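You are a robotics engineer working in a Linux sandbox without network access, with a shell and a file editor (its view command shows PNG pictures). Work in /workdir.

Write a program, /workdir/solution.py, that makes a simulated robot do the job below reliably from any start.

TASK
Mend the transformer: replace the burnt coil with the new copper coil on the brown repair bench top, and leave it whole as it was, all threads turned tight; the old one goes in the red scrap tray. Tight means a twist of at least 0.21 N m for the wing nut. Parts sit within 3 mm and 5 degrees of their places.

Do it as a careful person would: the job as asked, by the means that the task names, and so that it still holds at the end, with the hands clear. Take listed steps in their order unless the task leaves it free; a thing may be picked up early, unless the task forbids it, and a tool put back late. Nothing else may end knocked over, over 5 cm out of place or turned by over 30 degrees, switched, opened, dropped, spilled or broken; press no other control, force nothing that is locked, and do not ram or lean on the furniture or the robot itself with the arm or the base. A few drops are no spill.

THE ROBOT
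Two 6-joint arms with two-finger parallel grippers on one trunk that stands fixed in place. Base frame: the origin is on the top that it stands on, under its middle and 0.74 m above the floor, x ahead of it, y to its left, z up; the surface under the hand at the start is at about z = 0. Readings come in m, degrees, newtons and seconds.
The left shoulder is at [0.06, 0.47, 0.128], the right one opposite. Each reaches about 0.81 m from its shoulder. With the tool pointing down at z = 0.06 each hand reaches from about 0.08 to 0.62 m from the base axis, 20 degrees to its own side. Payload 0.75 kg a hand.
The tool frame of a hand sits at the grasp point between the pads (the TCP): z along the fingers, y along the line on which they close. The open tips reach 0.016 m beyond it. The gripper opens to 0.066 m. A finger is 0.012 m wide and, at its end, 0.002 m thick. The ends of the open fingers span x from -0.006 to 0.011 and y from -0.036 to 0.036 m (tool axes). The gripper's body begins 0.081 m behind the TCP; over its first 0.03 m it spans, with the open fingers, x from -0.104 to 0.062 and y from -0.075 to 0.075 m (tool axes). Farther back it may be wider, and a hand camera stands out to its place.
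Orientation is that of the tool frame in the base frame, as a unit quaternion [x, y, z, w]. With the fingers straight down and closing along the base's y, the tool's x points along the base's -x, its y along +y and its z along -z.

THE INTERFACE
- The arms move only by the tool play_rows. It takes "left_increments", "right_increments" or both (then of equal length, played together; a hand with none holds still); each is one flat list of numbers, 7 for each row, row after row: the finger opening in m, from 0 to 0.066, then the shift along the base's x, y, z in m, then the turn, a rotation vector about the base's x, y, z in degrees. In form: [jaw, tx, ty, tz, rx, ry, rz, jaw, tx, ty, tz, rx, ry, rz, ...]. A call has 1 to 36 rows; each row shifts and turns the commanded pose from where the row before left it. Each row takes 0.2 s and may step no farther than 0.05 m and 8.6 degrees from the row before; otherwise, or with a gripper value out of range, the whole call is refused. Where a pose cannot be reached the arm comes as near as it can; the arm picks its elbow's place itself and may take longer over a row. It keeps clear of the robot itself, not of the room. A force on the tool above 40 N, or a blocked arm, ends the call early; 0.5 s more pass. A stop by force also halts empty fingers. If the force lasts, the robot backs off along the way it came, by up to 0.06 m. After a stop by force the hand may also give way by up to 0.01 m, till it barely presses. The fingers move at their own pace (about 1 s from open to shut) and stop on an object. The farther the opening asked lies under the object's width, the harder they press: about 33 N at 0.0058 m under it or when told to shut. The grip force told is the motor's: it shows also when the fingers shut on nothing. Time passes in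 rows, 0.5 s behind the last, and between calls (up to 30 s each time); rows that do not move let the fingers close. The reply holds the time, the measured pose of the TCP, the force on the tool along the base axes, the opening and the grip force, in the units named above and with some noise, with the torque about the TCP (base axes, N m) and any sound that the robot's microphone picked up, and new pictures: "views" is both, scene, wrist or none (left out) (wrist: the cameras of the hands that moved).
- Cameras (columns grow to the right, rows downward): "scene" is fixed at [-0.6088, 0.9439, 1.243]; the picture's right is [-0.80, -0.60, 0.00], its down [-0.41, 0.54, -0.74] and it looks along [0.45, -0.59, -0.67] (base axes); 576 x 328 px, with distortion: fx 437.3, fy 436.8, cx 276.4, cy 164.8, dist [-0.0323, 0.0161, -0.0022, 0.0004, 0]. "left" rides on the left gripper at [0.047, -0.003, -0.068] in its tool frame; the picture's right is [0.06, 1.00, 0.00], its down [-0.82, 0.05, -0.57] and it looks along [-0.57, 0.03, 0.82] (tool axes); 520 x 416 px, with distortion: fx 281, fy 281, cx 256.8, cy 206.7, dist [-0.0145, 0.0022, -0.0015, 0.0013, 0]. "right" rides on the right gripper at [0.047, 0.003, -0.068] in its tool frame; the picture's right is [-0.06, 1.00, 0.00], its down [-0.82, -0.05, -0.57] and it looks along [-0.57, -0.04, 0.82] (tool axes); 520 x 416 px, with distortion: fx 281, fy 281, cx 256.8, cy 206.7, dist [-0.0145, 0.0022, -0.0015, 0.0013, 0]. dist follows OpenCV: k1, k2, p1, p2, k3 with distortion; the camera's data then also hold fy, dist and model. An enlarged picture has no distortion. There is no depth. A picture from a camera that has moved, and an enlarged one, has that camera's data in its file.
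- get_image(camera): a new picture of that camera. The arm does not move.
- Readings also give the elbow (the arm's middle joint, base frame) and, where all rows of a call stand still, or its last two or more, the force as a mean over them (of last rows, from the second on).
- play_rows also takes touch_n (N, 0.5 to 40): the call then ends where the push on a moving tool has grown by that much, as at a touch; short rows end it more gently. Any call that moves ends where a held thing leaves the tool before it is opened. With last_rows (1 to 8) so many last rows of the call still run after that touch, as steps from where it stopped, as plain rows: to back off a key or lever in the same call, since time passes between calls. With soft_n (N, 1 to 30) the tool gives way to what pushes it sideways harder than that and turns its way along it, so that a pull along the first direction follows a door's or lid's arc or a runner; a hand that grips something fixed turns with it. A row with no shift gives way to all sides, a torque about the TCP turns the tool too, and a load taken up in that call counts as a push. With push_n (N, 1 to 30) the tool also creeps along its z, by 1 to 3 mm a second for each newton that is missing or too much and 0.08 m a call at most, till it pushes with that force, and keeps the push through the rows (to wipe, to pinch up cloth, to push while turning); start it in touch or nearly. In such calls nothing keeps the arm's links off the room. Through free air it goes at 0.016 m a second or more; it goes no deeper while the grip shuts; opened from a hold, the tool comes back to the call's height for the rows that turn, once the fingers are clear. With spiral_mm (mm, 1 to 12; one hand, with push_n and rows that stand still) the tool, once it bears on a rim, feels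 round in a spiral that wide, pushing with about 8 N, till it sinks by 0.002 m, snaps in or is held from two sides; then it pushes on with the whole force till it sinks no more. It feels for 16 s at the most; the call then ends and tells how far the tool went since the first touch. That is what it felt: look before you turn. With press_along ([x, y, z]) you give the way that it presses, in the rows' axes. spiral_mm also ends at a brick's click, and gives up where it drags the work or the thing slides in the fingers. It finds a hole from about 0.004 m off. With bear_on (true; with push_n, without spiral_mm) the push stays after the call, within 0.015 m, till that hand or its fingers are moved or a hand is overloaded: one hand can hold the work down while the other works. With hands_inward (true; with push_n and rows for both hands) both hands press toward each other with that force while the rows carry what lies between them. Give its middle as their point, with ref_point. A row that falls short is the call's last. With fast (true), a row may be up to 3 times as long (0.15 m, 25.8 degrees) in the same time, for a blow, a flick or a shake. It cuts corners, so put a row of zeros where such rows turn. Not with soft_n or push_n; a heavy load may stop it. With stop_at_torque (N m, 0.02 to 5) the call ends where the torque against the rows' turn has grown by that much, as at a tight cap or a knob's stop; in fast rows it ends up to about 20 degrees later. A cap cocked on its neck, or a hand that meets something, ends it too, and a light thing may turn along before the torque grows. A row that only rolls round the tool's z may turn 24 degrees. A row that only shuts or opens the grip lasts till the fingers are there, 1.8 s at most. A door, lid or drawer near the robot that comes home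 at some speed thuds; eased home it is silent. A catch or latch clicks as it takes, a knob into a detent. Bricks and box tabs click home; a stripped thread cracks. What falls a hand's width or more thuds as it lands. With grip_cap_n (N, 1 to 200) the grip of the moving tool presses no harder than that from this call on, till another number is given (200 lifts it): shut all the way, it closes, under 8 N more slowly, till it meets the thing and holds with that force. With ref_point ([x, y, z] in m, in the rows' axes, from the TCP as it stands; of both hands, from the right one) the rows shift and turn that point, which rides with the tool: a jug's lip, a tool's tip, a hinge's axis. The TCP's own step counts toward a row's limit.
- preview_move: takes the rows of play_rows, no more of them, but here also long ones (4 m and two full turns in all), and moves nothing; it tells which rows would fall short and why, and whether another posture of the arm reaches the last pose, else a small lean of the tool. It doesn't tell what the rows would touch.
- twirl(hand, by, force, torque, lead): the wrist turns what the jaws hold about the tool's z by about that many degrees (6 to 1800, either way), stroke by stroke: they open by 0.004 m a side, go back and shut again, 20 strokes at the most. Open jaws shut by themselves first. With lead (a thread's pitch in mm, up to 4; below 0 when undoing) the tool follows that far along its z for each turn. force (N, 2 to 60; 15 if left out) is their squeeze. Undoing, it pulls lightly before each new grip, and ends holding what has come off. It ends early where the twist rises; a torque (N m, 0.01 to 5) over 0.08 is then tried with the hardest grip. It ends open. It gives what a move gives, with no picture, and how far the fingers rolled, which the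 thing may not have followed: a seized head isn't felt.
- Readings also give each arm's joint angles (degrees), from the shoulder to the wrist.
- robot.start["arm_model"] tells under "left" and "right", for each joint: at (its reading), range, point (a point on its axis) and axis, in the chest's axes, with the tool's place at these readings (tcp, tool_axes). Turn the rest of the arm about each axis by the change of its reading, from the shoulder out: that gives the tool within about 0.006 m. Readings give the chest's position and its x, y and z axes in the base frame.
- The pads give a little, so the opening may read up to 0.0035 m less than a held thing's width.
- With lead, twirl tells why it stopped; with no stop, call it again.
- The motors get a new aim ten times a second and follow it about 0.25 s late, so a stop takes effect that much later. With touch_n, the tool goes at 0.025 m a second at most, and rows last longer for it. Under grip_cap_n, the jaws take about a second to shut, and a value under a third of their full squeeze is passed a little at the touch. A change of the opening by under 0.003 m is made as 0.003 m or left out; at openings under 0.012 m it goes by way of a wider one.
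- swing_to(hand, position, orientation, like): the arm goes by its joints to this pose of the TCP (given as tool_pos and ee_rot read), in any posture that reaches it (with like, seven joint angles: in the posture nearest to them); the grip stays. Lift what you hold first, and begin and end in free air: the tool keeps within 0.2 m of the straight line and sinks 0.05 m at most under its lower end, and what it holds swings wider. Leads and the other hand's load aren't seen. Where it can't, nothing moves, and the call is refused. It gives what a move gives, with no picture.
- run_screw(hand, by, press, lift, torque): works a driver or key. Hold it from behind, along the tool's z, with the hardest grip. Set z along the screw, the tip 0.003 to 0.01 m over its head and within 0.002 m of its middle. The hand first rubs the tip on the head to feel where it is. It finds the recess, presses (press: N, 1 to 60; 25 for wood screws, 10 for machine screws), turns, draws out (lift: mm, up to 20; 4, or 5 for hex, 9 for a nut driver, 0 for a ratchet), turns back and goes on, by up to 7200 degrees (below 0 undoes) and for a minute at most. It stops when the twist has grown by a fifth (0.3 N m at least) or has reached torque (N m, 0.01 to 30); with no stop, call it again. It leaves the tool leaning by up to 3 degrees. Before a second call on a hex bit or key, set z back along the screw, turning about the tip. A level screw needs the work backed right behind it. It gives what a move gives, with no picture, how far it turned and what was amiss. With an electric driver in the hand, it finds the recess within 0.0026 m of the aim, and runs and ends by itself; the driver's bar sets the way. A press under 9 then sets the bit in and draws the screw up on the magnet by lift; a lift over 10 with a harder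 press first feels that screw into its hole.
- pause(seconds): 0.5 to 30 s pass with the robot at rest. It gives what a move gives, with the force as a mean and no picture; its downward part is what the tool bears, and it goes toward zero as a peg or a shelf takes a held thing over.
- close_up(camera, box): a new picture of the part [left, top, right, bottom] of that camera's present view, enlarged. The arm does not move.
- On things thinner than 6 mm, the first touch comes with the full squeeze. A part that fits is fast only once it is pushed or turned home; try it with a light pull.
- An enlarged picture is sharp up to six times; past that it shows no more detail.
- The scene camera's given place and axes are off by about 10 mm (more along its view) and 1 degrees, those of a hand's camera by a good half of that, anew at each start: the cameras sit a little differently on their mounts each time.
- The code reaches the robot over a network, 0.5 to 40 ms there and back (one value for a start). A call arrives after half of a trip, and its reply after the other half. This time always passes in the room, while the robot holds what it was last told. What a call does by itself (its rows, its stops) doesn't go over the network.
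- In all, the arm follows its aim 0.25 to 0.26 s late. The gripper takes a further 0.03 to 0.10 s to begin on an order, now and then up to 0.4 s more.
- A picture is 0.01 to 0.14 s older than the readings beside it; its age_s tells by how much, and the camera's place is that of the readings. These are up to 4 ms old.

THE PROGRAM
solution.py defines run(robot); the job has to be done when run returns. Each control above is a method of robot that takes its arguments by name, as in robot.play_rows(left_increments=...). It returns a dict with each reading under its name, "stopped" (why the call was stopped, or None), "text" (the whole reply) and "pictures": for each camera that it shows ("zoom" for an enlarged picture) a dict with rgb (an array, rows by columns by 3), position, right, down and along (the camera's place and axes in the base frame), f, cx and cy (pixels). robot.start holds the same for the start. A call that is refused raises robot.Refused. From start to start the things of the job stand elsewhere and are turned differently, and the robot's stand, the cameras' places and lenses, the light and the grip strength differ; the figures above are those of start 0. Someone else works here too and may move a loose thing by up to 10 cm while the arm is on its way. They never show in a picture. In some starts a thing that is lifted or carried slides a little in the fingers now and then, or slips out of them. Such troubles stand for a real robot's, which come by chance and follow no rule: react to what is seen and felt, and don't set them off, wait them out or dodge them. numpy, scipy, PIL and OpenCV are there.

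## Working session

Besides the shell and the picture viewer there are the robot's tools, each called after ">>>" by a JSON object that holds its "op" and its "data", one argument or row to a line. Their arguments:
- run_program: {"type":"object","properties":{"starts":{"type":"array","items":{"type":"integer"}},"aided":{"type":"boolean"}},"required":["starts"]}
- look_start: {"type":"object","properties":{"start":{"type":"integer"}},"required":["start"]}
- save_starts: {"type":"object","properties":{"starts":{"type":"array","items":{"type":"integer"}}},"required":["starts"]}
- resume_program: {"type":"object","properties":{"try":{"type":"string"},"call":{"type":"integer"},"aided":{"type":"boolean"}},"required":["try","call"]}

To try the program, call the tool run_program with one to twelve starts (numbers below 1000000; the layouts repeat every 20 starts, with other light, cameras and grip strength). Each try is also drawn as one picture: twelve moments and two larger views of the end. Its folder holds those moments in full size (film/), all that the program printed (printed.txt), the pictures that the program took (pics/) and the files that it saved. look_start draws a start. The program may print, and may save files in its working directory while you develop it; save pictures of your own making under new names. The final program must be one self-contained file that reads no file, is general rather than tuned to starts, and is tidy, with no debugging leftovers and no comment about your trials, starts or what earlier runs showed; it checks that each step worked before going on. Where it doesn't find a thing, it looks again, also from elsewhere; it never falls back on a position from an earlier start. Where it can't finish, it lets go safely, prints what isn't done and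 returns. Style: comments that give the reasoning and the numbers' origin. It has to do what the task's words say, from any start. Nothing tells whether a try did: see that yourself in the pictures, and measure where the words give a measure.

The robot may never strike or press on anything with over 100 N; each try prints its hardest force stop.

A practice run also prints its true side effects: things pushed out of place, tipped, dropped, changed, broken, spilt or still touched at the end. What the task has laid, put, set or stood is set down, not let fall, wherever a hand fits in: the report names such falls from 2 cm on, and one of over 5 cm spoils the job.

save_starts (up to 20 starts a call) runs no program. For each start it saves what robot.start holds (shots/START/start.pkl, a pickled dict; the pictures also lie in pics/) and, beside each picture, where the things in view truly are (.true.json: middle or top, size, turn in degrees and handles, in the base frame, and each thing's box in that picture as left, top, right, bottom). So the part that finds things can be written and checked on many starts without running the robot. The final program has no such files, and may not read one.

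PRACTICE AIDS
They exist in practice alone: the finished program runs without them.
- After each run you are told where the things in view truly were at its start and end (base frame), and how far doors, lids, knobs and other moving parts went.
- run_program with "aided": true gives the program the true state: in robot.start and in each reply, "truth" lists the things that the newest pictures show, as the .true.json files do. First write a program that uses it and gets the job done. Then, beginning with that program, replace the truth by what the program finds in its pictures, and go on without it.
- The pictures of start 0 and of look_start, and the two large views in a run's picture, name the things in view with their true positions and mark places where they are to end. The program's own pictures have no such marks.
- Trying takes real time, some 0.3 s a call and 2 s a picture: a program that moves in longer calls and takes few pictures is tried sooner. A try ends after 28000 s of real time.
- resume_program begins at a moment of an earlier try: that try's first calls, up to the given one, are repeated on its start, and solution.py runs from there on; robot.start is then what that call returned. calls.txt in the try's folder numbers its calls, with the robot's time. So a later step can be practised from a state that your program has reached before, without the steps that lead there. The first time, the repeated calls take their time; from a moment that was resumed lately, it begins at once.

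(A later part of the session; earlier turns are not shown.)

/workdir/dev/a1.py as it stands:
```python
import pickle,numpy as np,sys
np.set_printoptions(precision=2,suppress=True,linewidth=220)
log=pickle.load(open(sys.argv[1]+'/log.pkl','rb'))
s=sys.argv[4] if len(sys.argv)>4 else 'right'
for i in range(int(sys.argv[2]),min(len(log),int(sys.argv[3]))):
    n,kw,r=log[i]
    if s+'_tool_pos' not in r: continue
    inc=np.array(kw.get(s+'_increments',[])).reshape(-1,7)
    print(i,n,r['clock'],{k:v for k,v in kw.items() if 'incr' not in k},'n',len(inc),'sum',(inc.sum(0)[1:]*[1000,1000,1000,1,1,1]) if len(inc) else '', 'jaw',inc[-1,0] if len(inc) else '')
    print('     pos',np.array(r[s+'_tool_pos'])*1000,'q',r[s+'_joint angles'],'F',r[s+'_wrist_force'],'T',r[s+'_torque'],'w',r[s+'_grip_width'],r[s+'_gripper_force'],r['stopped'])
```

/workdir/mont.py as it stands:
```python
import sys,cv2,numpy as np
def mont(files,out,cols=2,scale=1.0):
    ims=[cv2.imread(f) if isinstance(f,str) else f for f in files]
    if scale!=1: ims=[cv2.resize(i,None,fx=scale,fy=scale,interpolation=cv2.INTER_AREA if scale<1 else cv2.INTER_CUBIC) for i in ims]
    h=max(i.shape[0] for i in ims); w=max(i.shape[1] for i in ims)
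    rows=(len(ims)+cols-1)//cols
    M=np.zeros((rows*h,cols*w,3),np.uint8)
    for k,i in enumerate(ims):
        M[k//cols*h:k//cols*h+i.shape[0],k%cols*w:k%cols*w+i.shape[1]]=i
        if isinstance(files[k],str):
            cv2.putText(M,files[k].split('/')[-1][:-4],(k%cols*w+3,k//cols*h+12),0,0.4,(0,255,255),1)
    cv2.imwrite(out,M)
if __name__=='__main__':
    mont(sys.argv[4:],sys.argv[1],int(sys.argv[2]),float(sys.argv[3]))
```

>>> {"op": "run_program", "data": {
  "starts": [3,17],
  "aided": true
}}

```text
start 3: the program crashed; ended at 187 s after 106 calls; force stops 0; side effects: none; picture: runs/017_start3/film.png
truly, at the start (base frame, m): copper coil middle [0.155, 0.015, 0.056], turned -90.0 degrees; copper coil middle [0.052, -0.159, 0.03], turned -130.0 degrees; copper coil middle [0.155, -0.095, 0.056], turned -90.0 degrees; laminated bar middle [0.155, -0.04, 0.088], turned -90.0 degrees; clamp channel middle [0.155, -0.04, 0.093], turned -90.0 degrees; wing nut middle [0.155, 0.046, 0.107], turned -90.0 degrees; wing nut middle [0.155, -0.126, 0.107], turned -90.0 degrees; burnt coil middle [0.155, -0.04, 0.056], turned -90.0 degrees; red scrap tray top [0.185, 0.235, 0.004], turned -90.0 degrees; leaflet middle [0.406, -0.135, 0.133], turned -106.0 degrees; red scrap tray middle [0.185, 0.235, 0.015], turned -90.0 degrees; transformer core middle [0.155, -0.04, 0.057], turned -90.0 degrees
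truly, at the end (base frame, m): copper coil middle [0.155, 0.015, 0.056], turned -90.0 degrees; copper coil middle [0.052, -0.159, 0.03], turned -130.0 degrees; copper coil middle [0.155, -0.095, 0.056], turned -90.0 degrees; laminated bar middle [0.155, -0.04, 0.088], turned -90.0 degrees; clamp channel middle [0.155, -0.04, 0.094], turned -90.0 degrees; wing nut middle [0.155, 0.046, 0.107], turned -90.0 degrees; wing nut middle [0.155, -0.126, 0.113], turned 63.0 degrees; burnt coil middle [0.155, -0.04, 0.056], turned -90.0 degrees; red scrap tray top [0.185, 0.235, 0.004], turned -90.0 degrees; transformer core middle [0.155, -0.04, 0.057], turned -90.0 degrees; leaflet middle [0.406, -0.135, 0.133], turned -106.0 degrees; red scrap tray middle [0.185, 0.235, 0.015], turned -90.0 degrees; yellow wound tooth middle [-0.115, -0.3, 0.034], turned -84.0 degrees
1   8.22] [-0.28 -0.01  0.3  -1.06 -0.92  0.44] None None
[99 178]     0.0313 -0.06 [-1.2 -7.5 -2. ] [-0.36 -0.14  8.19] [-0.69 -0.83  1.29 -1.12 -0.93  0.51] None None
[101 183]     0.0313 0.01 [-1.6 -4.5 -5. ] [ 0.07 -0.31  8.5 ] [-0.19  0.16  1.89 -0.93 -1.09  0.36] None None
[103 186]     0.0249 0.03 [ 0.  -2.1 -1.3] [-1.49 -1.52  0.85] [ -1.52  -2.21   1.22  -0.87  -1.03 -86.11] stopped in row 4 (right hand): the held thing left the tool; the commanded pose is now the measured one None
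[105 186] fit 0.75 0.49 [-0.07 -0.04  0.17  0.32  0.19 -0.15] nut [ 85.66   0.08 106.17] 63.42649509699255
Traceback (most recent call last):
  File "solution.py", line 884, in run
    undo(c,a,c.nuts[1],0.109); checkpoint(c,'off')
    ~~~~^^^^^^^^^^^^^^^^^^^^^
  File "solution.py", line 861, in undo
    T=over(c,a,nut,-np.pi/2); n=a.place(T,tol=0.7*MM,tol_turn=1*DEG); note(c,'placed',n)
                                ~~~~~~~^^^^^^^^^^^^^^^^^^^^^^^^^^^^^
  File "solution.py", line 626, in place
    self.move(T, step=step)
    ~~~~~~~~~^^^^^^^^^^^^^^
  File "solution.py", line 621, in move
    return self.go(*[self.reading_for(T) for T in stations], **options)
           ~~~~~~~^^^^^^^^^^^^^^^^^^^^^^^^^^^^^^^^^^^^^^^^^^^^^^^^^^^^^
  File "solution.py", line 195, in go
    return self.track(path[1:], **options)
           ~~~~~~~~~~^^^^^^^^^^^^^^^^^^^^^
  File "solution.py", line 184, in track
    return self.aim(poses + [poses[-1], poses[-1], self.led(last, 0)], **options)
           ~~~~~~~~^^^^^^^^^^^^^^^^^^^^^^^^^^^^^^^^^^^^^^^^^^^^^^^^^^^^^^^^^^^^^^
  File "solution.py", line 167, in aim
    reply = self.rows([np.r_[self.jaw, gap(a, b)] for a, b in zip(line, line[1:])], **options)
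  File "solution.py", line 136, in rows
    reply = self.cell.call('play_rows', **{self.side + '_increments': flat}, **options)
  File "solution.py", line 738, in call
    reply = getattr(self.robot, name)(**arguments)
  File "/workdir/dev/logwrap.py", line 12, in call
    r=f(**kw); s.log.append((name,kw,s._strip(r))); return r
Refused: row 1 steps farther than a row can; nothing moved

start 17: the program crashed; ended at 156 s after 89 calls; force stops 0; side effects: none; picture: runs/017_start17/film.png
truly, at the start (base frame, m): copper coil middle [0.205, 0.015, 0.056], turned -90.0 degrees; copper coil middle [0.189, -0.233, 0.03], turned -156.0 degrees; copper coil middle [0.205, -0.095, 0.056], turned -90.0 degrees; laminated bar middle [0.205, -0.04, 0.088], turned -90.0 degrees; clamp channel middle [0.205, -0.04, 0.093], turned -90.0 degrees; wing nut middle [0.205, 0.046, 0.107], turned -90.0 degrees; wing nut middle [0.205, -0.126, 0.107], turned -90.0 degrees; burnt coil middle [0.205, -0.04, 0.056], turned -90.0 degrees; red scrap tray top [0.235, 0.235, 0.004], turned -90.0 degrees; leaflet middle [0.466, 0.028, 0.133], turned -99.0 degrees; transformer core middle [0.205, -0.04, 0.057], turned -90.0 degrees; red scrap tray middle [0.235, 0.235, 0.015], turned -90.0 degrees
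truly, at the end (base frame, m): copper coil middle [0.205, 0.014, 0.056], turned -90.0 degrees; copper coil middle [0.189, -0.233, 0.03], turned -156.0 degrees; copper coil middle [0.205, -0.096, 0.056], turned -90.0 degrees; laminated bar middle [0.205, -0.041, 0.088], turned -90.0 degrees; clamp channel middle [0.205, -0.041, 0.094], turned -90.0 degrees; wing nut middle [0.205, 0.045, 0.107], turned -90.0 degrees; wing nut middle [0.204, -0.127, 0.113], turned 86.0 degrees; burnt coil middle [0.205, -0.041, 0.056], turned -90.0 degrees; red scrap tray top [0.235, 0.235, 0.004], turned -90.0 degrees; transformer core middle [0.205, -0.041, 0.057], turned -90.0 degrees; leaflet middle [0.466, 0.028, 0.133], turned -99.0 degrees; red scrap tray middle [0.235, 0.235, 0.015], turned -90.0 degrees; yellow wound tooth middle [-0.065, -0.3, 0.034], turned -84.0 degrees
9  0.62] [-0.2  -1.42  0.51 -1.48 -0.47  0.29] None None
[82 146]     0.0313 -0.07 [ 0.3  1.3 -6.8] [-0.62  0.08  1.4 ] [ 0.6  -1.36  0.61 -1.37 -0.39  0.84] None None
[84 151]     0.0308 -0.07 [ -1.8  -1.  -10.5] [-0.1  -0.32  1.81] [ 0.12 -1.44  1.52 -1.38 -0.58  0.7 ] None None
[86 155]     0.0238 0.07 [-0.8  0.6  0.8] [-0.44  0.15  1.18] [ -0.27  -1.46   2.24  -0.99  -1.39 -80.99] stopped in row 5 (right hand): the held thing left the tool; the commanded pose is now the measured one None
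[88 155] fit 0.68 0.51 [-1.35 -1.46  0.05  0.26 -0.29 -0.56] nut [ 85.46  -0.05 105.71] 86.67954673596891
Traceback (most recent call last):
  File "solution.py", line 884, in run
    undo(c,a,c.nuts[1],0.109); checkpoint(c,'off')
    ~~~~^^^^^^^^^^^^^^^^^^^^^
  File "solution.py", line 861, in undo
    T=over(c,a,nut,-np.pi/2); n=a.place(T,tol=0.7*MM,tol_turn=1*DEG); note(c,'placed',n)
                                ~~~~~~~^^^^^^^^^^^^^^^^^^^^^^^^^^^^^
  File "solution.py", line 626, in place
    self.move(T, step=step)
    ~~~~~~~~~^^^^^^^^^^^^^^
  File "solution.py", line 621, in move
    return self.go(*[self.reading_for(T) for T in stations], **options)
           ~~~~~~~^^^^^^^^^^^^^^^^^^^^^^^^^^^^^^^^^^^^^^^^^^^^^^^^^^^^^
  File "solution.py", line 195, in go
    return self.track(path[1:], **options)
           ~~~~~~~~~~^^^^^^^^^^^^^^^^^^^^^
  File "solution.py", line 184, in track
    return self.aim(poses + [poses[-1], poses[-1], self.led(last, 0)], **options)
           ~~~~~~~~^^^^^^^^^^^^^^^^^^^^^^^^^^^^^^^^^^^^^^^^^^^^^^^^^^^^^^^^^^^^^^
  File "solution.py", line 167, in aim
    reply = self.rows([np.r_[self.jaw, gap(a, b)] for a, b in zip(line, line[1:])], **options)
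  File "solution.py", line 136, in rows
    reply = self.cell.call('play_rows', **{self.side + '_increments': flat}, **options)
  File "solution.py", line 738, in call
    reply = getattr(self.robot, name)(**arguments)
  File "/workdir/dev/logwrap.py", line 12, in call
    r=f(**kw); s.log.append((name,kw,s._strip(r))); return r
Refused: row 1 steps farther than a row can; nothing moved
```

```bash
cd /workdir; cat runs/017_start3/printed.txt | head -70
```

```text
[8 13] mount 0.9506403595784667 pose 0.7480957621091578 [-0.94  5.23 -2.16 -1.38 -1.94  2.45]
[10 18] pose 0.7602247937873775 [ 0.68 -0.56  0.23 -0.07  0.53  0.1 ]
[12 26] pose 0.7511251244665988 [-0.22 -0.17  0.    0.31 -0.36 -0.18]
== checkpoint cal call 12 t 26.3
[15 34] fit 0.74 0.59 [-0.28  0.21  0.16 -0.31 -0.01  0.09] nut [ 85.98  -0.37 100.2 ] 89.88476961182992
[23 46] placed 7
[25 52]     0.0316 -0.09 [-0.4 -5.8 -9.5] [0.4  0.3  0.65] [-0.12  0.7  -0.94 -0.21 -0.61  0.55] None None
[27 57]     0.0316 -0.06 [  0.3  -5.3 -10.5] [ 0.38  0.21 -0.38] [-0.92  1.22 -0.83 -0.18 -0.51  0.5 ] None None
[29 57] fit 0.77 0.57 [-0.    0.11  0.43  0.13  0.31  0.17] nut [ 85.86  -0.48 100.78] 71.90513924356262
[33 63] placed 3
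[35 68]     0.0316 -0.07 [-1.5 -4.7 -9.9] [-0.11  0.2   0.67] [ 0.79  0.73 -0.35 -0.49 -0.28  0.06] None None
[37 74]     0.0316 -0.08 [ -1.  -5. -13.] [-0.33  0.37  0.25] [ 0.48  1.73  0.23 -0.57 -0.33  0.21] None None
[39 74] fit 0.76 0.58 [ 0.05 -0.09 -0.03  0.06  0.06  0.1 ] nut [ 85.92  -0.38 101.62] 72.62405988309068
[42 79] placed 2
[44 84]     0.0316 -0.03 [-0.8 -4.6 -8.4] [-0.08  0.41  1.24] [ 0.62  0.62 -0.24 -0.72 -0.17  0.11] None None
[46 89]     0.0316 -0.07 [ -0.7  -2.6 -11.6] [-0.08  0.59  0.56] [ 0.14  2.01 -0.45 -0.64 -0.22  0.47] None None
[48 89] fit 0.77 0.59 [-0.07  0.14 -0.03 -0.02 -0.    0.09] nut [ 85.87  -0.42 102.68] 72.19602732532522
[50 93] placed 1
[52 98]     0.0316 -0.06 [ -0.4  -2.5 -19.4] [-0.27  0.18  0.96] [ 0.36  0.95  0.81 -0.42 -0.74  0.55] None None
[54 103]     0.0316 -0.06 [-0.6 -5.8 -9.8] [-0.19  0.16  1.43] [ 0.63  0.93  1.4  -0.57 -0.82  0.35] None None
[56 108]     0.0316 -0.05 [ -0.9  -6.  -10.8] [-0.19  0.65  2.04] [-0.48  0.72  1.29 -0.59 -0.8   0.54] None None
[58 114]     0.0313 -0.01 [  0.9  -5.1 -10.6] [ 0.61 -0.05  1.94] [ 1.03  1.42  1.49 -0.58 -0.8   0.58] None None
[60 114] fit 0.77 0.59 [ 0.25  0.03  0.1  -0.03 -0.   -0.  ] nut [ 85.86  -0.45 104.75] 68.86791335537069
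[91 157] placed -1
[93 162]     0.0316 -0.04 [ -0.3  -4.1 -10.2] [-0.48  0.42  2.11] [-0.35  0.79 -0.01 -1.15 -0.98  0.24] None None
[95 167]     0.0316 -0.08 [  0.   -3.  -11.9] [0.21 0.03 0.99] [ 0.02 -0.4   0.18 -1.35 -0.95  0.14] None None
[97 172]     0.0313 -0.03 [-1.9 -8.1 -3.7] [-0.12 -0.1   8.22] [-0.28 -0.01  0.3  -1.06 -0.92  0.44] None None
[99 178]     0.0313 -0.06 [-1.2 -7.5 -2. ] [-0.36 -0.14  8.19] [-0.69 -0.83  1.29 -1.12 -0.93  0.51] None None
[101 183]     0.0313 0.01 [-1.6 -4.5 -5. ] [ 0.07 -0.31  8.5 ] [-0.19  0.16  1.89 -0.93 -1.09  0.36] None None
[103 186]     0.0249 0.03 [ 0.  -2.1 -1.3] [-1.49 -1.52  0.85] [ -1.52  -2.21   1.22  -0.87  -1.03 -86.11] stopped in row 4 (right hand): the held thing left the tool; the commanded pose is now the measured one None
[105 186] fit 0.75 0.49 [-0.07 -0.04  0.17  0.32  0.19 -0.15] nut [ 85.66   0.08 106.17] 63.42649509699255
Traceback (most recent call last):
  File "solution.py", line 884, in run
    undo(c,a,c.nuts[1],0.109); checkpoint(c,'off')
    ~~~~^^^^^^^^^^^^^^^^^^^^^
  File "solution.py", line 861, in undo
    T=over(c,a,nut,-np.pi/2); n=a.place(T,tol=0.7*MM,tol_turn=1*DEG); note(c,'placed',n)
                                ~~~~~~~^^^^^^^^^^^^^^^^^^^^^^^^^^^^^
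  File "solution.py", line 626, in place
    self.move(T, step=step)
    ~~~~~~~~~^^^^^^^^^^^^^^
  File "solution.py", line 621, in move
    return self.go(*[self.reading_for(T) for T in stations], **options)
           ~~~~~~~^^^^^^^^^^^^^^^^^^^^^^^^^^^^^^^^^^^^^^^^^^^^^^^^^^^^^
  File "solution.py", line 195, in go
    return self.track(path[1:], **options)
           ~~~~~~~~~~^^^^^^^^^^^^^^^^^^^^^
  File "solution.py", line 184, in track
    return self.aim(poses + [poses[-1], poses[-1], self.led(last, 0)], **options)
           ~~~~~~~~^^^^^^^^^^^^^^^^^^^^^^^^^^^^^^^^^^^^^^^^^^^^^^^^^^^^^^^^^^^^^^
  File "solution.py", line 167, in aim
    reply = self.rows([np.r_[self.jaw, gap(a, b)] for a, b in zip(line, line[1:])], **options)
  File "solution.py", line 136, in rows
    reply = self.cell.call('play_rows', **{self.side + '_increments': flat}, **options)
  File "solution.py", line 738, in call
    reply = getattr(self.robot, name)(**arguments)
  File "/workdir/dev/logwrap.py", line 12, in call
    r=f(**kw); s.log.append((name,kw,s._strip(r))); return r
Refused: row 1 steps farther than a row can; nothing moved
```

```bash
cd /workdir; python3 dev/a1.py runs/017_start3 22 28; python3 dev/a1.py runs/017_start3 56 66; python3 dev/a1.py runs/017_start3 88 105; ls runs/017_start3; cat runs/017_start17/printed.txt | head -40
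```

```text
22 play_rows 45.1 {} n 4 sum [-0.07 -0.11 -0.37 -0.14 -0.11  0.  ] jaw 0.044
     pos [ 159.  -126.7  119.6] q [75.2, 3.7, 0.0, 106.7, -2.5, 70.4, 73.4] F [1.1, 1.9, -3.0] T [0.06, 0.01, 0.02] w 0.0441 0.0 None
23 play_rows 46.4 {} n 4 sum [ 0.02  0.12  0.02  0.01 -0.02  0.05] jaw 0.044
     pos [ 158.1 -125.4  119.4] q [75.4, 3.7, 0.0, 106.7, -2.4, 70.1, 73.1] F [2.1, 4.8, -2.0] T [0.05, 0.01, 0.04] w 0.0441 0.0 None
24 play_rows 49.0 {} n 9 sum [  0.     0.     0.46  -5.25   0.95 164.55] jaw 0.025
     pos [ 158.9 -125.6  120.2] q [74.6, 4.6, 0.0, 105.4, -1.2, 72.0, -91.6] F [-0.4, -5.8, -9.5] T [0.47, -0.06, -0.09] w 0.0316 32.8 None
25 play_rows 51.5 {} n 9 sum [   0.      0.      0.      5.74   -1.04 -179.91] jaw 0.044
     pos [ 158.3 -125.   118.8] q [75.5, 3.9, 0.0, 106.5, -2.7, 70.3, 88.3] F [1.5, 7.3, -1.6] T [0.07, 0.05, -0.05] w 0.0435 0.1 None
26 play_rows 54.0 {} n 9 sum [  0.     0.     0.5   -5.72   1.03 179.4 ] jaw 0.025
     pos [ 158.9 -125.7  119.7] q [74.6, 4.8, 0.0, 105.3, -1.2, 72.1, -90.9] F [0.3, -5.3, -10.5] T [0.2, -0.08, -0.06] w 0.0316 33.0 None
27 play_rows 56.6 {} n 9 sum [   0.      0.      0.      5.74   -1.04 -179.91] jaw 0.044
     pos [ 157.5 -124.5  119.4] q [75.6, 4.0, 0.0, 106.3, -2.6, 70.4, 88.9] F [2.7, 8.8, -3.4] T [0.12, 0.03, -0.04] w 0.0444 0.0 None
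56 play_rows 108.4 {} n 9 sum [   0.      0.      0.      6.11   -1.42 -179.89] jaw 0.044
     pos [ 158.  -124.8  124.9] q [75.6, 3.7, 0.0, 105.5, -2.7, 71.7, 88.5] F [2.2, 7.0, -2.0] T [0.32, 0.0, 0.01] w 0.0444 0.0 None
57 play_rows 111.0 {} n 9 sum [  0.     0.     0.5   -6.11   1.42 179.86] jaw 0.025
     pos [ 159.2 -125.8  125.7] q [74.6, 4.4, 0.0, 104.5, -1.3, 73.4, -90.9] F [0.9, -5.1, -10.6] T [0.43, -0.13, -0.01] w 0.0313 32.1 None
58 play_rows 113.5 {} n 9 sum [   0.      0.      0.      6.11   -1.42 -179.89] jaw 0.044
     pos [ 159.5 -124.1  125.6] q [75.4, 3.9, 0.0, 105.3, -2.7, 71.9, 88.3] F [3.8, 11.4, 0.3] T [-0.22, 0.08, -0.02] w 0.0444 0.0 None
61 play_rows 115.8 {} n 4 sum [ 0.24  0.02  0.07  0.52  0.49 -5.22] jaw 0.044
     pos [ 158.2 -124.9  132.7] q [75.4, 2.5, 0.0, 105.6, -2.3, 71.7, 94.2] F [-1.7, -5.8, -3.9] T [0.12, 0.06, 0.01] w 0.0444 0.2 None
62 play_rows 117.2 {} n 4 sum [-0.05 -0.09  0.15 -0.56 -0.35 -0.01] jaw 0.044
     pos [ 158.7 -125.7  126.6] q [75.6, 3.6, 0.0, 105.5, -3.0, 72.1, 94.6] F [-1.0, -4.0, -4.8] T [0.22, 0.01, 0.02] w 0.0444 0.0 None
63 play_rows 118.5 {} n 4 sum [-0.02 -0.03 -0.28 -0.16  0.56 -0.02] jaw 0.044
     pos [ 158.2 -125.2  126.2] q [75.3, 3.8, 0.0, 105.3, -2.2, 72.2, 94.2] F [0.3, 0.9, -4.6] T [0.3, -0.07, 0.03] w 0.0444 0.0 None
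64 play_rows 119.8 {} n 4 sum [-0.12 -0.35 -0.75  0.1  -0.45  0.03] jaw 0.044
     pos [ 158.  -126.5  124.6] q [75.5, 3.7, 0.0, 105.6, -2.8, 72.1, 94.5] F [0.8, 1.3, -3.1] T [-0.1, 0.13, -0.01] w 0.0444 0.1 None
65 play_rows 121.2 {} n 4 sum [-0.02 -0.04  0.49  0.06  0.4  -0.01] jaw 0.044
     pos [ 157.8 -126.2  125. ] q [75.4, 3.7, 0.0, 105.6, -2.5, 72.1, 94.3] F [0.6, 1.6, -4.4] T [0.14, -0.13, 0.01] w 0.0444 0.1 None
88 play_rows 152.4 {} n 4 sum [-0.06  0.04 -0.12 -0.18 -0.62  0.03] jaw 0.044
     pos [ 157.3 -127.8  125.5] q [75.7, 3.7, 0.0, 105.5, -3.0, 72.6, 94.6] F [0.3, 1.0, -3.5] T [0.17, -0.01, 0.03] w 0.0444 0.1 None
89 play_rows 153.9 {} n 4 sum [-0.01 -0.07 -0.13  0.07  0.66 -0.03] jaw 0.044
     pos [ 157.6 -126.7  125.2] q [75.5, 3.7, 0.0, 105.5, -2.4, 72.3, 94.3] F [0.1, 0.9, -3.7] T [0.25, -0.08, -0.01] w 0.0444 0.0 None
90 play_rows 155.2 {} n 4 sum [-0.07 -0.01 -0.04 -0.21 -0.58  0.03] jaw 0.044
     pos [ 158.4 -127.9  125. ] q [75.5, 3.7, 0.0, 105.6, -2.9, 72.4, 94.3] F [0.7, -1.4, -5.0] T [0.28, 0.0, 0.01] w 0.0444 0.1 None
91 play_rows 156.6 {} n 4 sum [-0.12  0.24  0.02  0.03 -0.33  0.01] jaw 0.044
     pos [ 158.5 -126.8  125.3] q [75.7, 3.7, 0.0, 105.6, -3.2, 72.2, 94.6] F [-0.2, -1.7, -4.2] T [0.34, 0.01, 0.03] w 0.0444 0.1 None
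92 play_rows 159.5 {} n 10 sum [  0.     0.     0.52  -6.92   3.99 185.51] jaw 0.025
     pos [ 158.3 -125.3  126.5] q [74.8, 4.5, 0.0, 104.2, -1.4, 73.8, -91.3] F [-0.3, -4.1, -10.2] T [0.51, -0.13, -0.04] w 0.0316 32.3 None
93 play_rows 162.1 {} n 9 sum [   0.      0.      0.      6.71   -3.87 -179.83] jaw 0.044
     pos [ 158.4 -124.7  124.8] q [75.7, 4.1, 0.0, 105.1, -3.1, 72.3, 88.6] F [3.0, 10.3, -1.4] T [0.22, 0.03, 0.0] w 0.0435 0.1 None
94 play_rows 164.8 {} n 9 sum [  0.     0.     0.5   -6.7    3.86 179.63] jaw 0.025
     pos [ 159.  -125.7  125.9] q [74.8, 4.7, 0.0, 104.1, -1.5, 74.0, -91.1] F [0.0, -3.0, -11.9] T [0.42, -0.1, -0.08] w 0.0316 32.1 None
95 play_rows 167.3 {} n 9 sum [   0.      0.      0.      6.71   -3.87 -179.83] jaw 0.044
     pos [ 158.8 -125.9  125.5] q [75.7, 4.0, 0.0, 105.1, -3.1, 72.6, 88.8] F [1.9, 5.5, -3.6] T [0.18, 0.03, 0.02] w 0.0435 0.0 None
96 play_rows 169.9 {} n 9 sum [  0.     0.     0.5   -6.71   3.87 179.83] jaw 0.025
     pos [ 158.7 -125.8  133.6] q [74.7, 3.9, 0.0, 103.6, -1.5, 74.8, -91.2] F [-1.9, -8.1, -3.7] T [0.34, 0.01, -0.03] w 0.0313 32.3 None
97 play_rows 172.4 {} n 9 sum [   0.      0.      0.      6.71   -3.87 -179.83] jaw 0.044
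     pos [ 158.5 -125.5  126.1] q [75.7, 3.8, 0.0, 105.2, -3.0, 72.4, 88.5] F [0.8, 3.5, -4.1] T [0.27, 0.02, -0.02] w 0.0444 0.0 None
98 play_rows 175.0 {} n 9 sum [  0.     0.     0.5   -6.7    3.86 179.58] jaw 0.025
     pos [ 158.5 -125.8  134.1] q [75.0, 3.8, 0.0, 103.7, -1.7, 74.8, -90.6] F [-1.2, -7.5, -2.0] T [0.36, -0.06, -0.06] w 0.0313 32.5 None
99 play_rows 177.5 {} n 9 sum [   0.      0.      0.      6.71   -3.87 -179.83] jaw 0.044
     pos [ 158.1 -126.3  127.6] q [75.7, 3.6, 0.0, 105.2, -3.0, 72.7, 88.7] F [1.5, 2.4, -3.4] T [0.31, -0.02, 0.01] w 0.0444 0.1 None
100 play_rows 180.1 {} n 9 sum [  0.     0.     0.5   -6.71   3.87 179.79] jaw 0.025
     pos [ 158.9 -126.   134.9] q [74.9, 3.6, 0.0, 103.7, -1.8, 74.5, -90.9] F [-1.6, -4.5, -5.0] T [0.4, -0.16, 0.01] w 0.0313 32.6 None
101 play_rows 182.6 {} n 9 sum [   0.      0.      0.      6.71   -3.87 -179.83] jaw 0.044
     pos [ 158.6 -125.3  128.7] q [75.7, 3.6, 0.0, 105.0, -3.1, 72.7, 89.0] F [1.6, 5.8, -1.8] T [0.08, 0.06, 0.02] w 0.0444 0.0 None
102 play_rows 184.2 {} n 9 sum [  0.     0.     0.5   -6.71   3.87 179.95] jaw 0.025
     pos [ 157.3 -127.1  128. ] q [75.4, 3.5, 0.0, 105.3, -2.3, 72.8, 52.3] F [0.0, -2.1, -1.3] T [0.32, -0.01, 0.03] w 0.0249 0.0 stopped in row 4 (right hand): the held thing left the tool; the commanded pose is now the measured one
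103 play_rows 186.4 {} n 9 sum [   0.      0.      0.      6.71   -3.87 -179.83] jaw 0.044
     pos [ 157.3 -127.8  128.3] q [75.4, 3.5, 0.0, 105.3, -2.4, 73.0, 174.9] F [-0.2, 2.0, 0.4] T [-0.3, -0.03, 0.06] w 0.0438 0.0 None
calls.txt
ck_cal.pkl
film
film.png
log.pkl
pics
printed.txt
solution.py
v0008_cal.pkl
v0008_cal.png
v0015_nut.pkl
v0015_nut.png
v0029_nut.pkl
v0029_nut.png
v0039_nut.pkl
v0039_nut.png
v0048_nut.pkl
v0048_nut.png
v0060_nut.pkl
v0060_nut.png
v0105_nut.pkl
v0105_nut.png
[8 13] mount 0.9625858486537138 pose 0.72400730029636 [-7.14  4.27 -2.02  0.44  1.57 -4.56]
[10 18] pose 0.7224934925938992 [ 0.1  -0.04  0.22 -0.23  1.09  0.05]
[12 26] pose 0.6970333893701189 [-0.49 -0.03  0.49  0.09 -0.33 -0.22]
== checkpoint cal call 12 t 26.1
[15 33] fit 0.73 0.54 [ 0.35 -0.15  0.12 -0.13  0.47  0.11] nut [ 85.96  -0.38 100.17] 89.89339824506676
[22 44] placed 6
[24 49]     0.0316 -0.08 [ -0.7  -0.5 -10.8] [-0.44  0.02  0.65] [ 0.03 -0.57  1.08  0.25 -0.43  0.47] None None
[26 54]     0.0316 -0.11 [ -1.8  -3.6 -10. ] [-0.9   0.03  1.45] [-0.26 -0.68  0.96  0.32 -0.23  0.41] None None
[28 59]     0.0316 -0.08 [-0.1  0.6 -7. ] [-0.62  0.11  1.65] [ 0.34 -1.4   1.47  0.19 -0.41  0.3 ] None None
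[30 64]     0.0316 -0.09 [ -2.5  -2.2 -10.5] [-1.31  0.42  2.06] [ 0.24 -0.59  1.98  0.26 -0.51  0.54] None None
[32 69]     0.0316 -0.06 [ -1.6  -2.8 -10.4] [-0.8   0.12  2.37] [ 0.85 -0.19  1.98  0.11 -0.5   0.49] None None
[34 75]     0.0316 -0.11 [-1.7 -0.4 -9.5] [-1.21  0.29  2.23] [ 0.36 -0.31  2.25  0.19 -0.29  0.53] None None
[36 75] fit 0.74 0.55 [-0.24 -0.06  0.29  0.06  0.14 -0.09] nut [ 85.88  -0.45 102.81] 63.07830245349454
[42 84] placed 5
[44 90]     0.0316 -0.1 [ -2.3  -0.9 -11.3] [-0.51  0.04  2.04] [ 1.73  0.14  1.39 -0.65 -0.36  0.58] None None
[46 90] fit 0.77 0.54 [ 0.2   0.1  -0.12  0.1   0.08  0.09] nut [ 85.87  -0.43 103.25] -113.6677163111453
[76 130] placed -1
[78 135]     0.0316 -0.08 [-1.3 -0.1 -9. ] [-1.03  0.27  1.89] [-0.19 -1.24  0.01 -1.61 -0.33  0.55] None None
[80 141]     0.0316 -0.1 [ -1.4  -0.2 -10.1] [-0.63 -0.09  0.62] [-0.2  -1.42  0.51 -1.48 -0.47  0.29] None None
[82 146]     0.0313 -0.07 [ 0.3  1.3 -6.8] [-0.62  0.08  1.4 ] [ 0.6  -1.36  0.61 -1.37 -0.39  0.84] None None
[84 151]     0.0308 -0.07 [ -1.8  -1.  -10.5] [-0.1  -0.32  1.81] [ 0.12 -1.44  1.52 -1.38 -0.58  0.7 ] None None
[86 155]     0.0238 0.07 [-0.8  0.6  0.8] [-0.44  0.15  1.18] [ -0.27  -1.46   2.24  -0.99  -1.39 -80.99] stopped in row 5 (right hand): the held thing left the tool; the commanded pose is now the measured one None
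[88 155] fit 0.68 0.51 [-1.35 -1.46  0.05  0.26 -0.29 -0.56] nut [ 85.46  -0.05 105.71] 86.67954673596891
Traceback (most recent call last):
  File "solution.py", line 884, in run
    undo(c,a,c.nuts[1],0.109); checkpoint(c,'off')
    ~~~~^^^^^^^^^^^^^^^^^^^^^
  File "solution.py", line 861, in undo
    T=over(c,a,nut,-np.pi/2); n=a.place(T,tol=0.7*MM,tol_turn=1*DEG); note(c,'placed',n)
                                ~~~~~~~^^^^^^^^^^^^^^^^^^^^^^^^^^^^^
  File "solution.py", line 626, in place
    self.move(T, step=step)
    ~~~~~~~~~^^^^^^^^^^^^^^
  File "solution.py", line 621, in move
    return self.go(*[self.reading_for(T) for T in stations], **options)
           ~~~~~~~^^^^^^^^^^^^^^^^^^^^^^^^^^^^^^^^^^^^^^^^^^^^^^^^^^^^^
```

```bash
cd /workdir; python3 mont.py /tmp/m.png 2 0.9 runs/017_start3/v0015_nut.png runs/017_start3/v0060_nut.png runs/017_start3/v0105_nut.png runs/017_start17/v0088_nut.png
```

```text
(no output)
```

View /tmp/m.png

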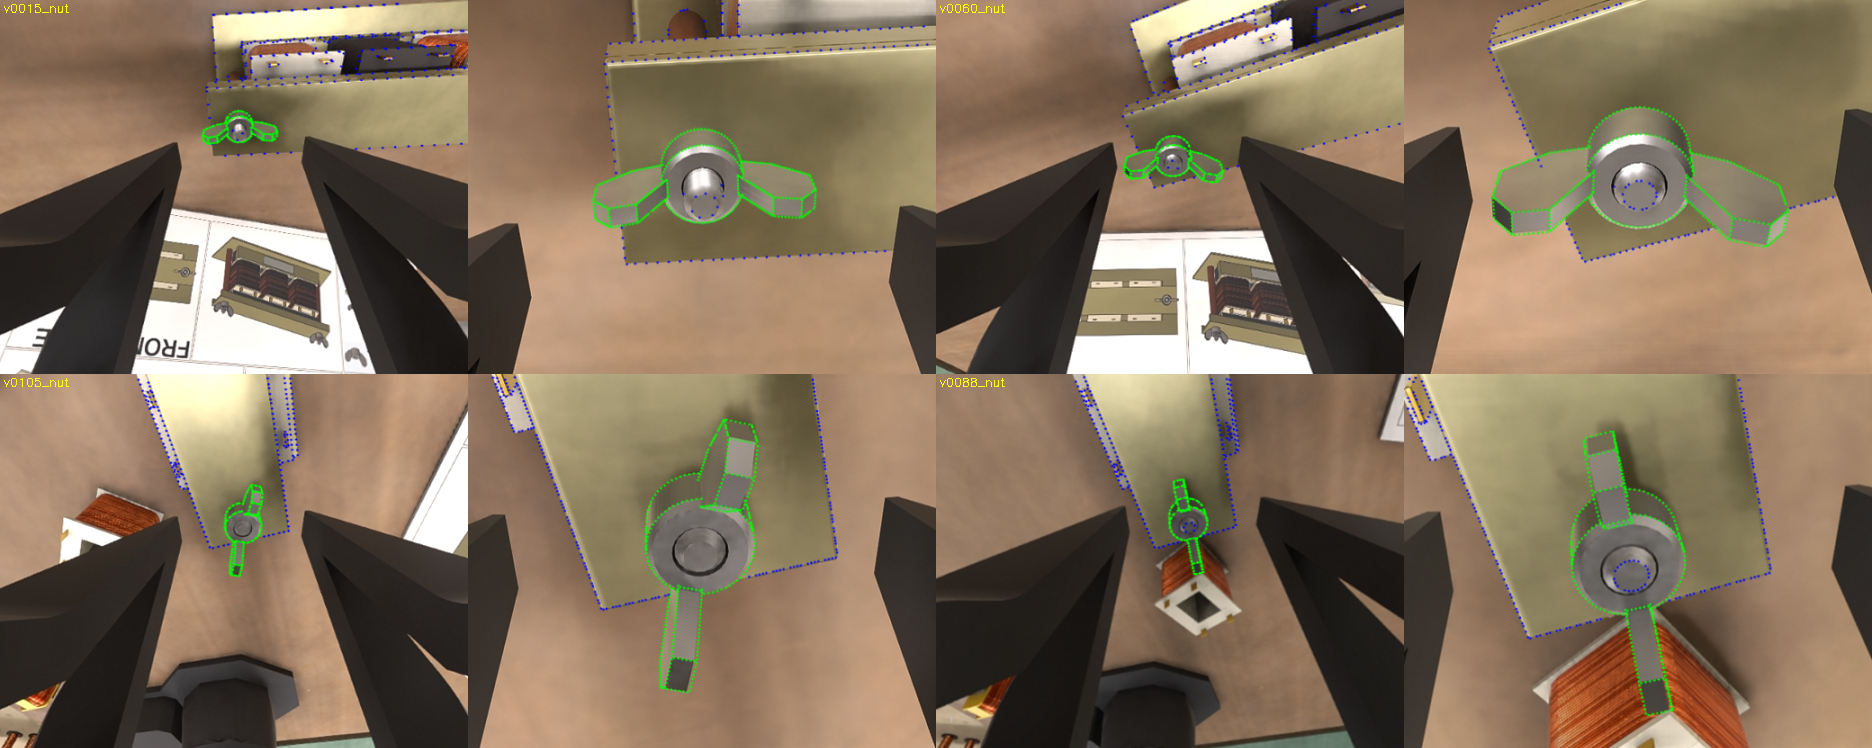

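```bash
cd /workdir && ls && cat mk.sh && cat dev/p1_motion.py
```

```text
dev
mk.sh
mont.py
pics
runs
shots
solution.py
start0
cat dev/p1_motion.py dev/p2_vision.py dev/p3_parts.py $(ls dev/p4*.py dev/p5*.py 2>/dev/null) dev/devhead.py dev/exp.py > solution.py
import numpy as np
import cv2
from scipy.spatial import ConvexHull
from scipy.spatial.transform import Rotation as Rot

MM = 0.001
DEG = np.pi / 180
OPEN = 0.066


class Failed(Exception):
    """A step could not be made to work."""


# ---------------------------------------------------------------- poses

def rot(v):
    return cv2.Rodrigues(np.asarray(v, float).reshape(3))[0]


def rotvec(R):
    return Rot.from_matrix(R[:3, :3]).as_rotvec()


def pose(p=(0, 0, 0), R=None):
    T = np.eye(4)
    T[:3, 3] = p
    if R is not None:
        T[:3, :3] = R[:3, :3]
    return T


def inv(T):
    return pose(-T[:3, :3].T @ T[:3, 3], T[:3, :3].T)


def apply(T, P):
    return np.asarray(P, float) @ T[:3, :3].T + T[:3, 3]


def rz(a):
    return rot([0, 0, a])


def yaw_of(T):
    return np.arctan2(T[1, 0], T[0, 0])


def wrap(a, period=2 * np.pi):
    return (a + period / 2) % period - period / 2


def shifted(T, d):
    return pose(T[:3, 3] + d, T)


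def gap(A, B):
    """Shift and turn, along the base axes, that lead from pose A to pose B."""
    return np.r_[B[:3, 3] - A[:3, 3], rotvec(B[:3, :3] @ A[:3, :3].T)]


def moved(T, d):
    return pose(T[:3, 3] + d[:3], rot(d[3:]) @ T[:3, :3])


def down(p, heading):
    """Tool pointing down at p; its camera looks along the given heading."""
    return pose(p, rz(heading) @ np.diag([-1.0, 1.0, -1.0]))


# ---------------------------------------------------------------- arms

class Arm:
    JOINTS = [0, 1, 3, 4, 5, 6]
    EDGES = np.array([[-0.15, -0.4, -0.8, -0.2, -0.25, -0.22], [0.15, 0.15, 0.1, 0.2, 0.25, 0.22]]) * DEG

    def __init__(self, cell, side):
        self.cell, self.side = cell, side
        start = cell.robot.start
        model = start['arm_model'][side]
        chest = np.array(start['chest position'])
        self.q_at = np.radians(model['at'])[self.JOINTS]
        self.limits = np.radians(model['range'])[self.JOINTS]
        self.points = np.array(model['point'])[self.JOINTS] + chest
        axes = np.array(model['axis'])[self.JOINTS]
        self.axes = axes / np.linalg.norm(axes, axis=1)[:, None]
        self.tool_at = pose(np.array(model['tcp']) + chest,
                            Rot.from_matrix(np.array(model['tool_axes']).T).as_matrix())
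        self.shoulder = self.points[1]
        self.jaw = OPEN
        self.read(start)
        self.command, self.learned = self.T, np.zeros((2, 6))

    def chain(self, q):
        """Tool pose and Jacobian at the joint angles q."""
        T = np.eye(4)
        points, axes = np.empty((6, 3)), np.empty((6, 3))
        for j in range(6):
            points[j], axes[j] = apply(T, self.points[j]), T[:3, :3] @ self.axes[j]
            R = rot(self.axes[j] * (q[j] - self.q_at[j]))
            T = T @ pose(self.points[j] - R @ self.points[j], R)
        T = T @ self.tool_at
        return T, np.vstack([np.cross(axes, T[:3, 3] - points).T, axes.T])

    def fk(self, q):
        return self.chain(q)[0]

    def ik(self, T, q):
        q = q.copy()
        for _ in range(40):
            now, J = self.chain(q)
            e = gap(now, T)
            if np.abs(e).max() < 1e-6:
                break
            step = np.linalg.solve(J.T @ J + 1e-5 * np.eye(6), J.T @ e)
            q += step * min(1.0, 0.3 / np.abs(step).max())
        return q

    def read(self, reply):
        s = self.side
        q = np.radians(reply[s + '_joint angles'])[self.JOINTS]
        told = pose(reply[s + '_tool_pos'], Rot.from_quat(reply[s + '_ee_rot']).as_matrix())
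        T, J = self.chain(q)
        w = np.r_[[1 / (0.1 * MM)] * 3, [1 / (0.12 * DEG)] * 3]
        A = np.vstack([J * w[:, None], np.eye(6) / (0.1 * DEG)])
        self.q = q + np.linalg.lstsq(A, np.r_[gap(T, told) * w, np.zeros(6)], rcond=None)[0]
        self.T = self.fk(self.q)
        self.force = np.array(reply.get(s + '_mean force', reply[s + '_wrist_force']))
        self.torque = np.array(reply[s + '_torque'])
        self.width = reply[s + '_grip_width']
        self.squeeze = reply[s + '_gripper_force']

    def rows(self, rows, **options):
        """Play rows of (opening, shift, turn in radians) and keep track of the commanded pose."""
        flat = [float(x) for row in rows for x in (row[0], *row[1:4], *np.degrees(row[4:7]))]
        reply = self.cell.call('play_rows', **{self.side + '_increments': flat}, **options)
        self.jaw = rows[-1][0]
        line = [self.command]
        for row in rows:
            line.append(moved(line[-1], row[1:]))
        self.command = line[-1]
        if reply['stopped']:
            # The command then lies on the rows' line, as far along as the tool got.
            line = [moved(a, gap(a, b) * t) for a, b in zip(line, line[1:]) for t in np.arange(0, 1.01, 0.05)]
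            self.command = min(line, key=lambda T: np.linalg.norm(gap(T, self.T) * [1, 1, 1, 0.1, 0.1, 0.1]))
        return reply

    def polar(self, T):
        """Azimuth and distance from the shoulder, and the wrist's twist away from that azimuth."""
        dx, dy = T[:2, 3] - self.shoulder[:2]
        azimuth = np.arctan2(dy, dx)
        return azimuth, np.hypot(dx, dy), wrap(np.arctan2(-T[0, 1], T[1, 1]) - azimuth)

    def stretch(self, T):
        """Distance from the shoulder to the wrist."""
        return np.linalg.norm(apply(T @ inv(self.tool_at), self.points[4]) - self.shoulder)

    def led(self, q, way):
        """The pose to command so that the joints go to q (way: -1 or 1) or stay there (way: 0)."""
        low, high = self.EDGES + self.learned
        low[1] -= 3.9 * DEG * self.polar(self.fk(q))[1]
        return self.fk(q + (low + high) / 2 + way * (high - low) / 2)

    def aim(self, poses, **options):
        for k in range(0, len(poses), 36):
            line = [self.command] + poses[k:k + 36]
            reply = self.rows([np.r_[self.jaw, gap(a, b)] for a, b in zip(line, line[1:])], **options)
            if reply['stopped']:
                break
        return reply

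    def roll_rows(self, angle, step, jaw):
        """Rows that turn the last joint alone; a positive angle is counter-clockwise from above."""
        n = int(np.ceil(abs(angle) / step - 1e-6))
        return [np.r_[jaw, 0, 0, 0, -self.command[:3, 2] * angle / n]] * n

    def track(self, path, **options):
        """Lead the joints through path, one band ahead of them, and leave the aim where they end."""
        poses, way, last = [], np.zeros(6), self.q
        for q in path:
            way = np.clip(way + (q - last) / (0.15 * DEG), -1, 1)
            poses.append(self.led(q, way))
            last = q
        return self.aim(poses + [poses[-1], poses[-1], self.led(last, 0)], **options)

    def go(self, *stations, step=0.025, **options):
        """Straight lines through the given readings."""
        path, T = [self.q], self.T
        for station in stations:
            d = gap(T, station)
            n = int(max(1, np.ceil(np.linalg.norm(d[:3]) / step), np.ceil(np.linalg.norm(d[3:]) / (6 * DEG))))
            for k in range(1, n + 1):
                path.append(self.ik(moved(T, d * k / n), path[-1]))
            T = station
        return self.track(path[1:], **options)

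    def dip(self, depth, rows=1, **options):
        """Down (or up) by the shoulder alone. Returns how far the tool went."""
        start = self.T[2, 3]
        turn = np.eye(6)[1] * -depth / self.chain(self.q)[1][2, 1]
        self.track([self.q + turn * (k + 1) / rows for k in range(rows)], **options)
        return start - self.T[2, 3]

    def relax(self):
        return self.aim([self.led(self.q, 0)])

    def settle(self, T, tol=0.3 * MM, tol_z=1.5 * MM, tol_turn=0.6 * DEG, tries=30, point=(0, 0, 0)):
        w = 1 / np.r_[tol, tol, tol_z, [tol_turn] * 3]
        goal = T @ pose(point)
        for k in range(tries):
            now, J = self.chain(self.q)
            e = gap(now @ pose(point), goal) * w
            if np.hypot(*e[:2]) < 1 and np.abs(e[2:]).max() < 1:
                return k
            J[:3] += np.cross(J[3:].T, now[:3, :3] @ point).T
            A = J * w[:, None]
            best = None
            for mask in range(1, 64):
                use = [j for j in range(6) if mask >> j & 1]
                dq = np.zeros(6)
                dq[use] = np.linalg.lstsq(A[:, use], e, rcond=None)[0]
                risk = (0.08 * DEG + 0.15 * np.abs(dq[use])) * np.linalg.norm(A[:, use], axis=0)
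                cost = np.sum((e - A @ dq) ** 2) + 0.3 * np.sum(risk ** 2)
                if best is None or cost < best[0]:
                    best = cost, dq
            dq = np.clip(best[1], -2 * DEG, 2 * DEG)
            way, before = np.sign(dq), self.q
            self.aim([self.led(before + dq, way)] * 3 + [self.led(before + dq, 0)])
            got = self.q - before
            lesson = 0.4 * (dq - got) + 0.03 * DEG * way * (got * way < 0.25 * np.abs(dq))
            most = np.array([0.3, 1.5, 0.8, 0.3, 0.4, 0.3]) * DEG
            self.learned = np.clip(0.97 * self.learned + lesson * [way <= 0, way >= 0], -most, most)
        return -1
```

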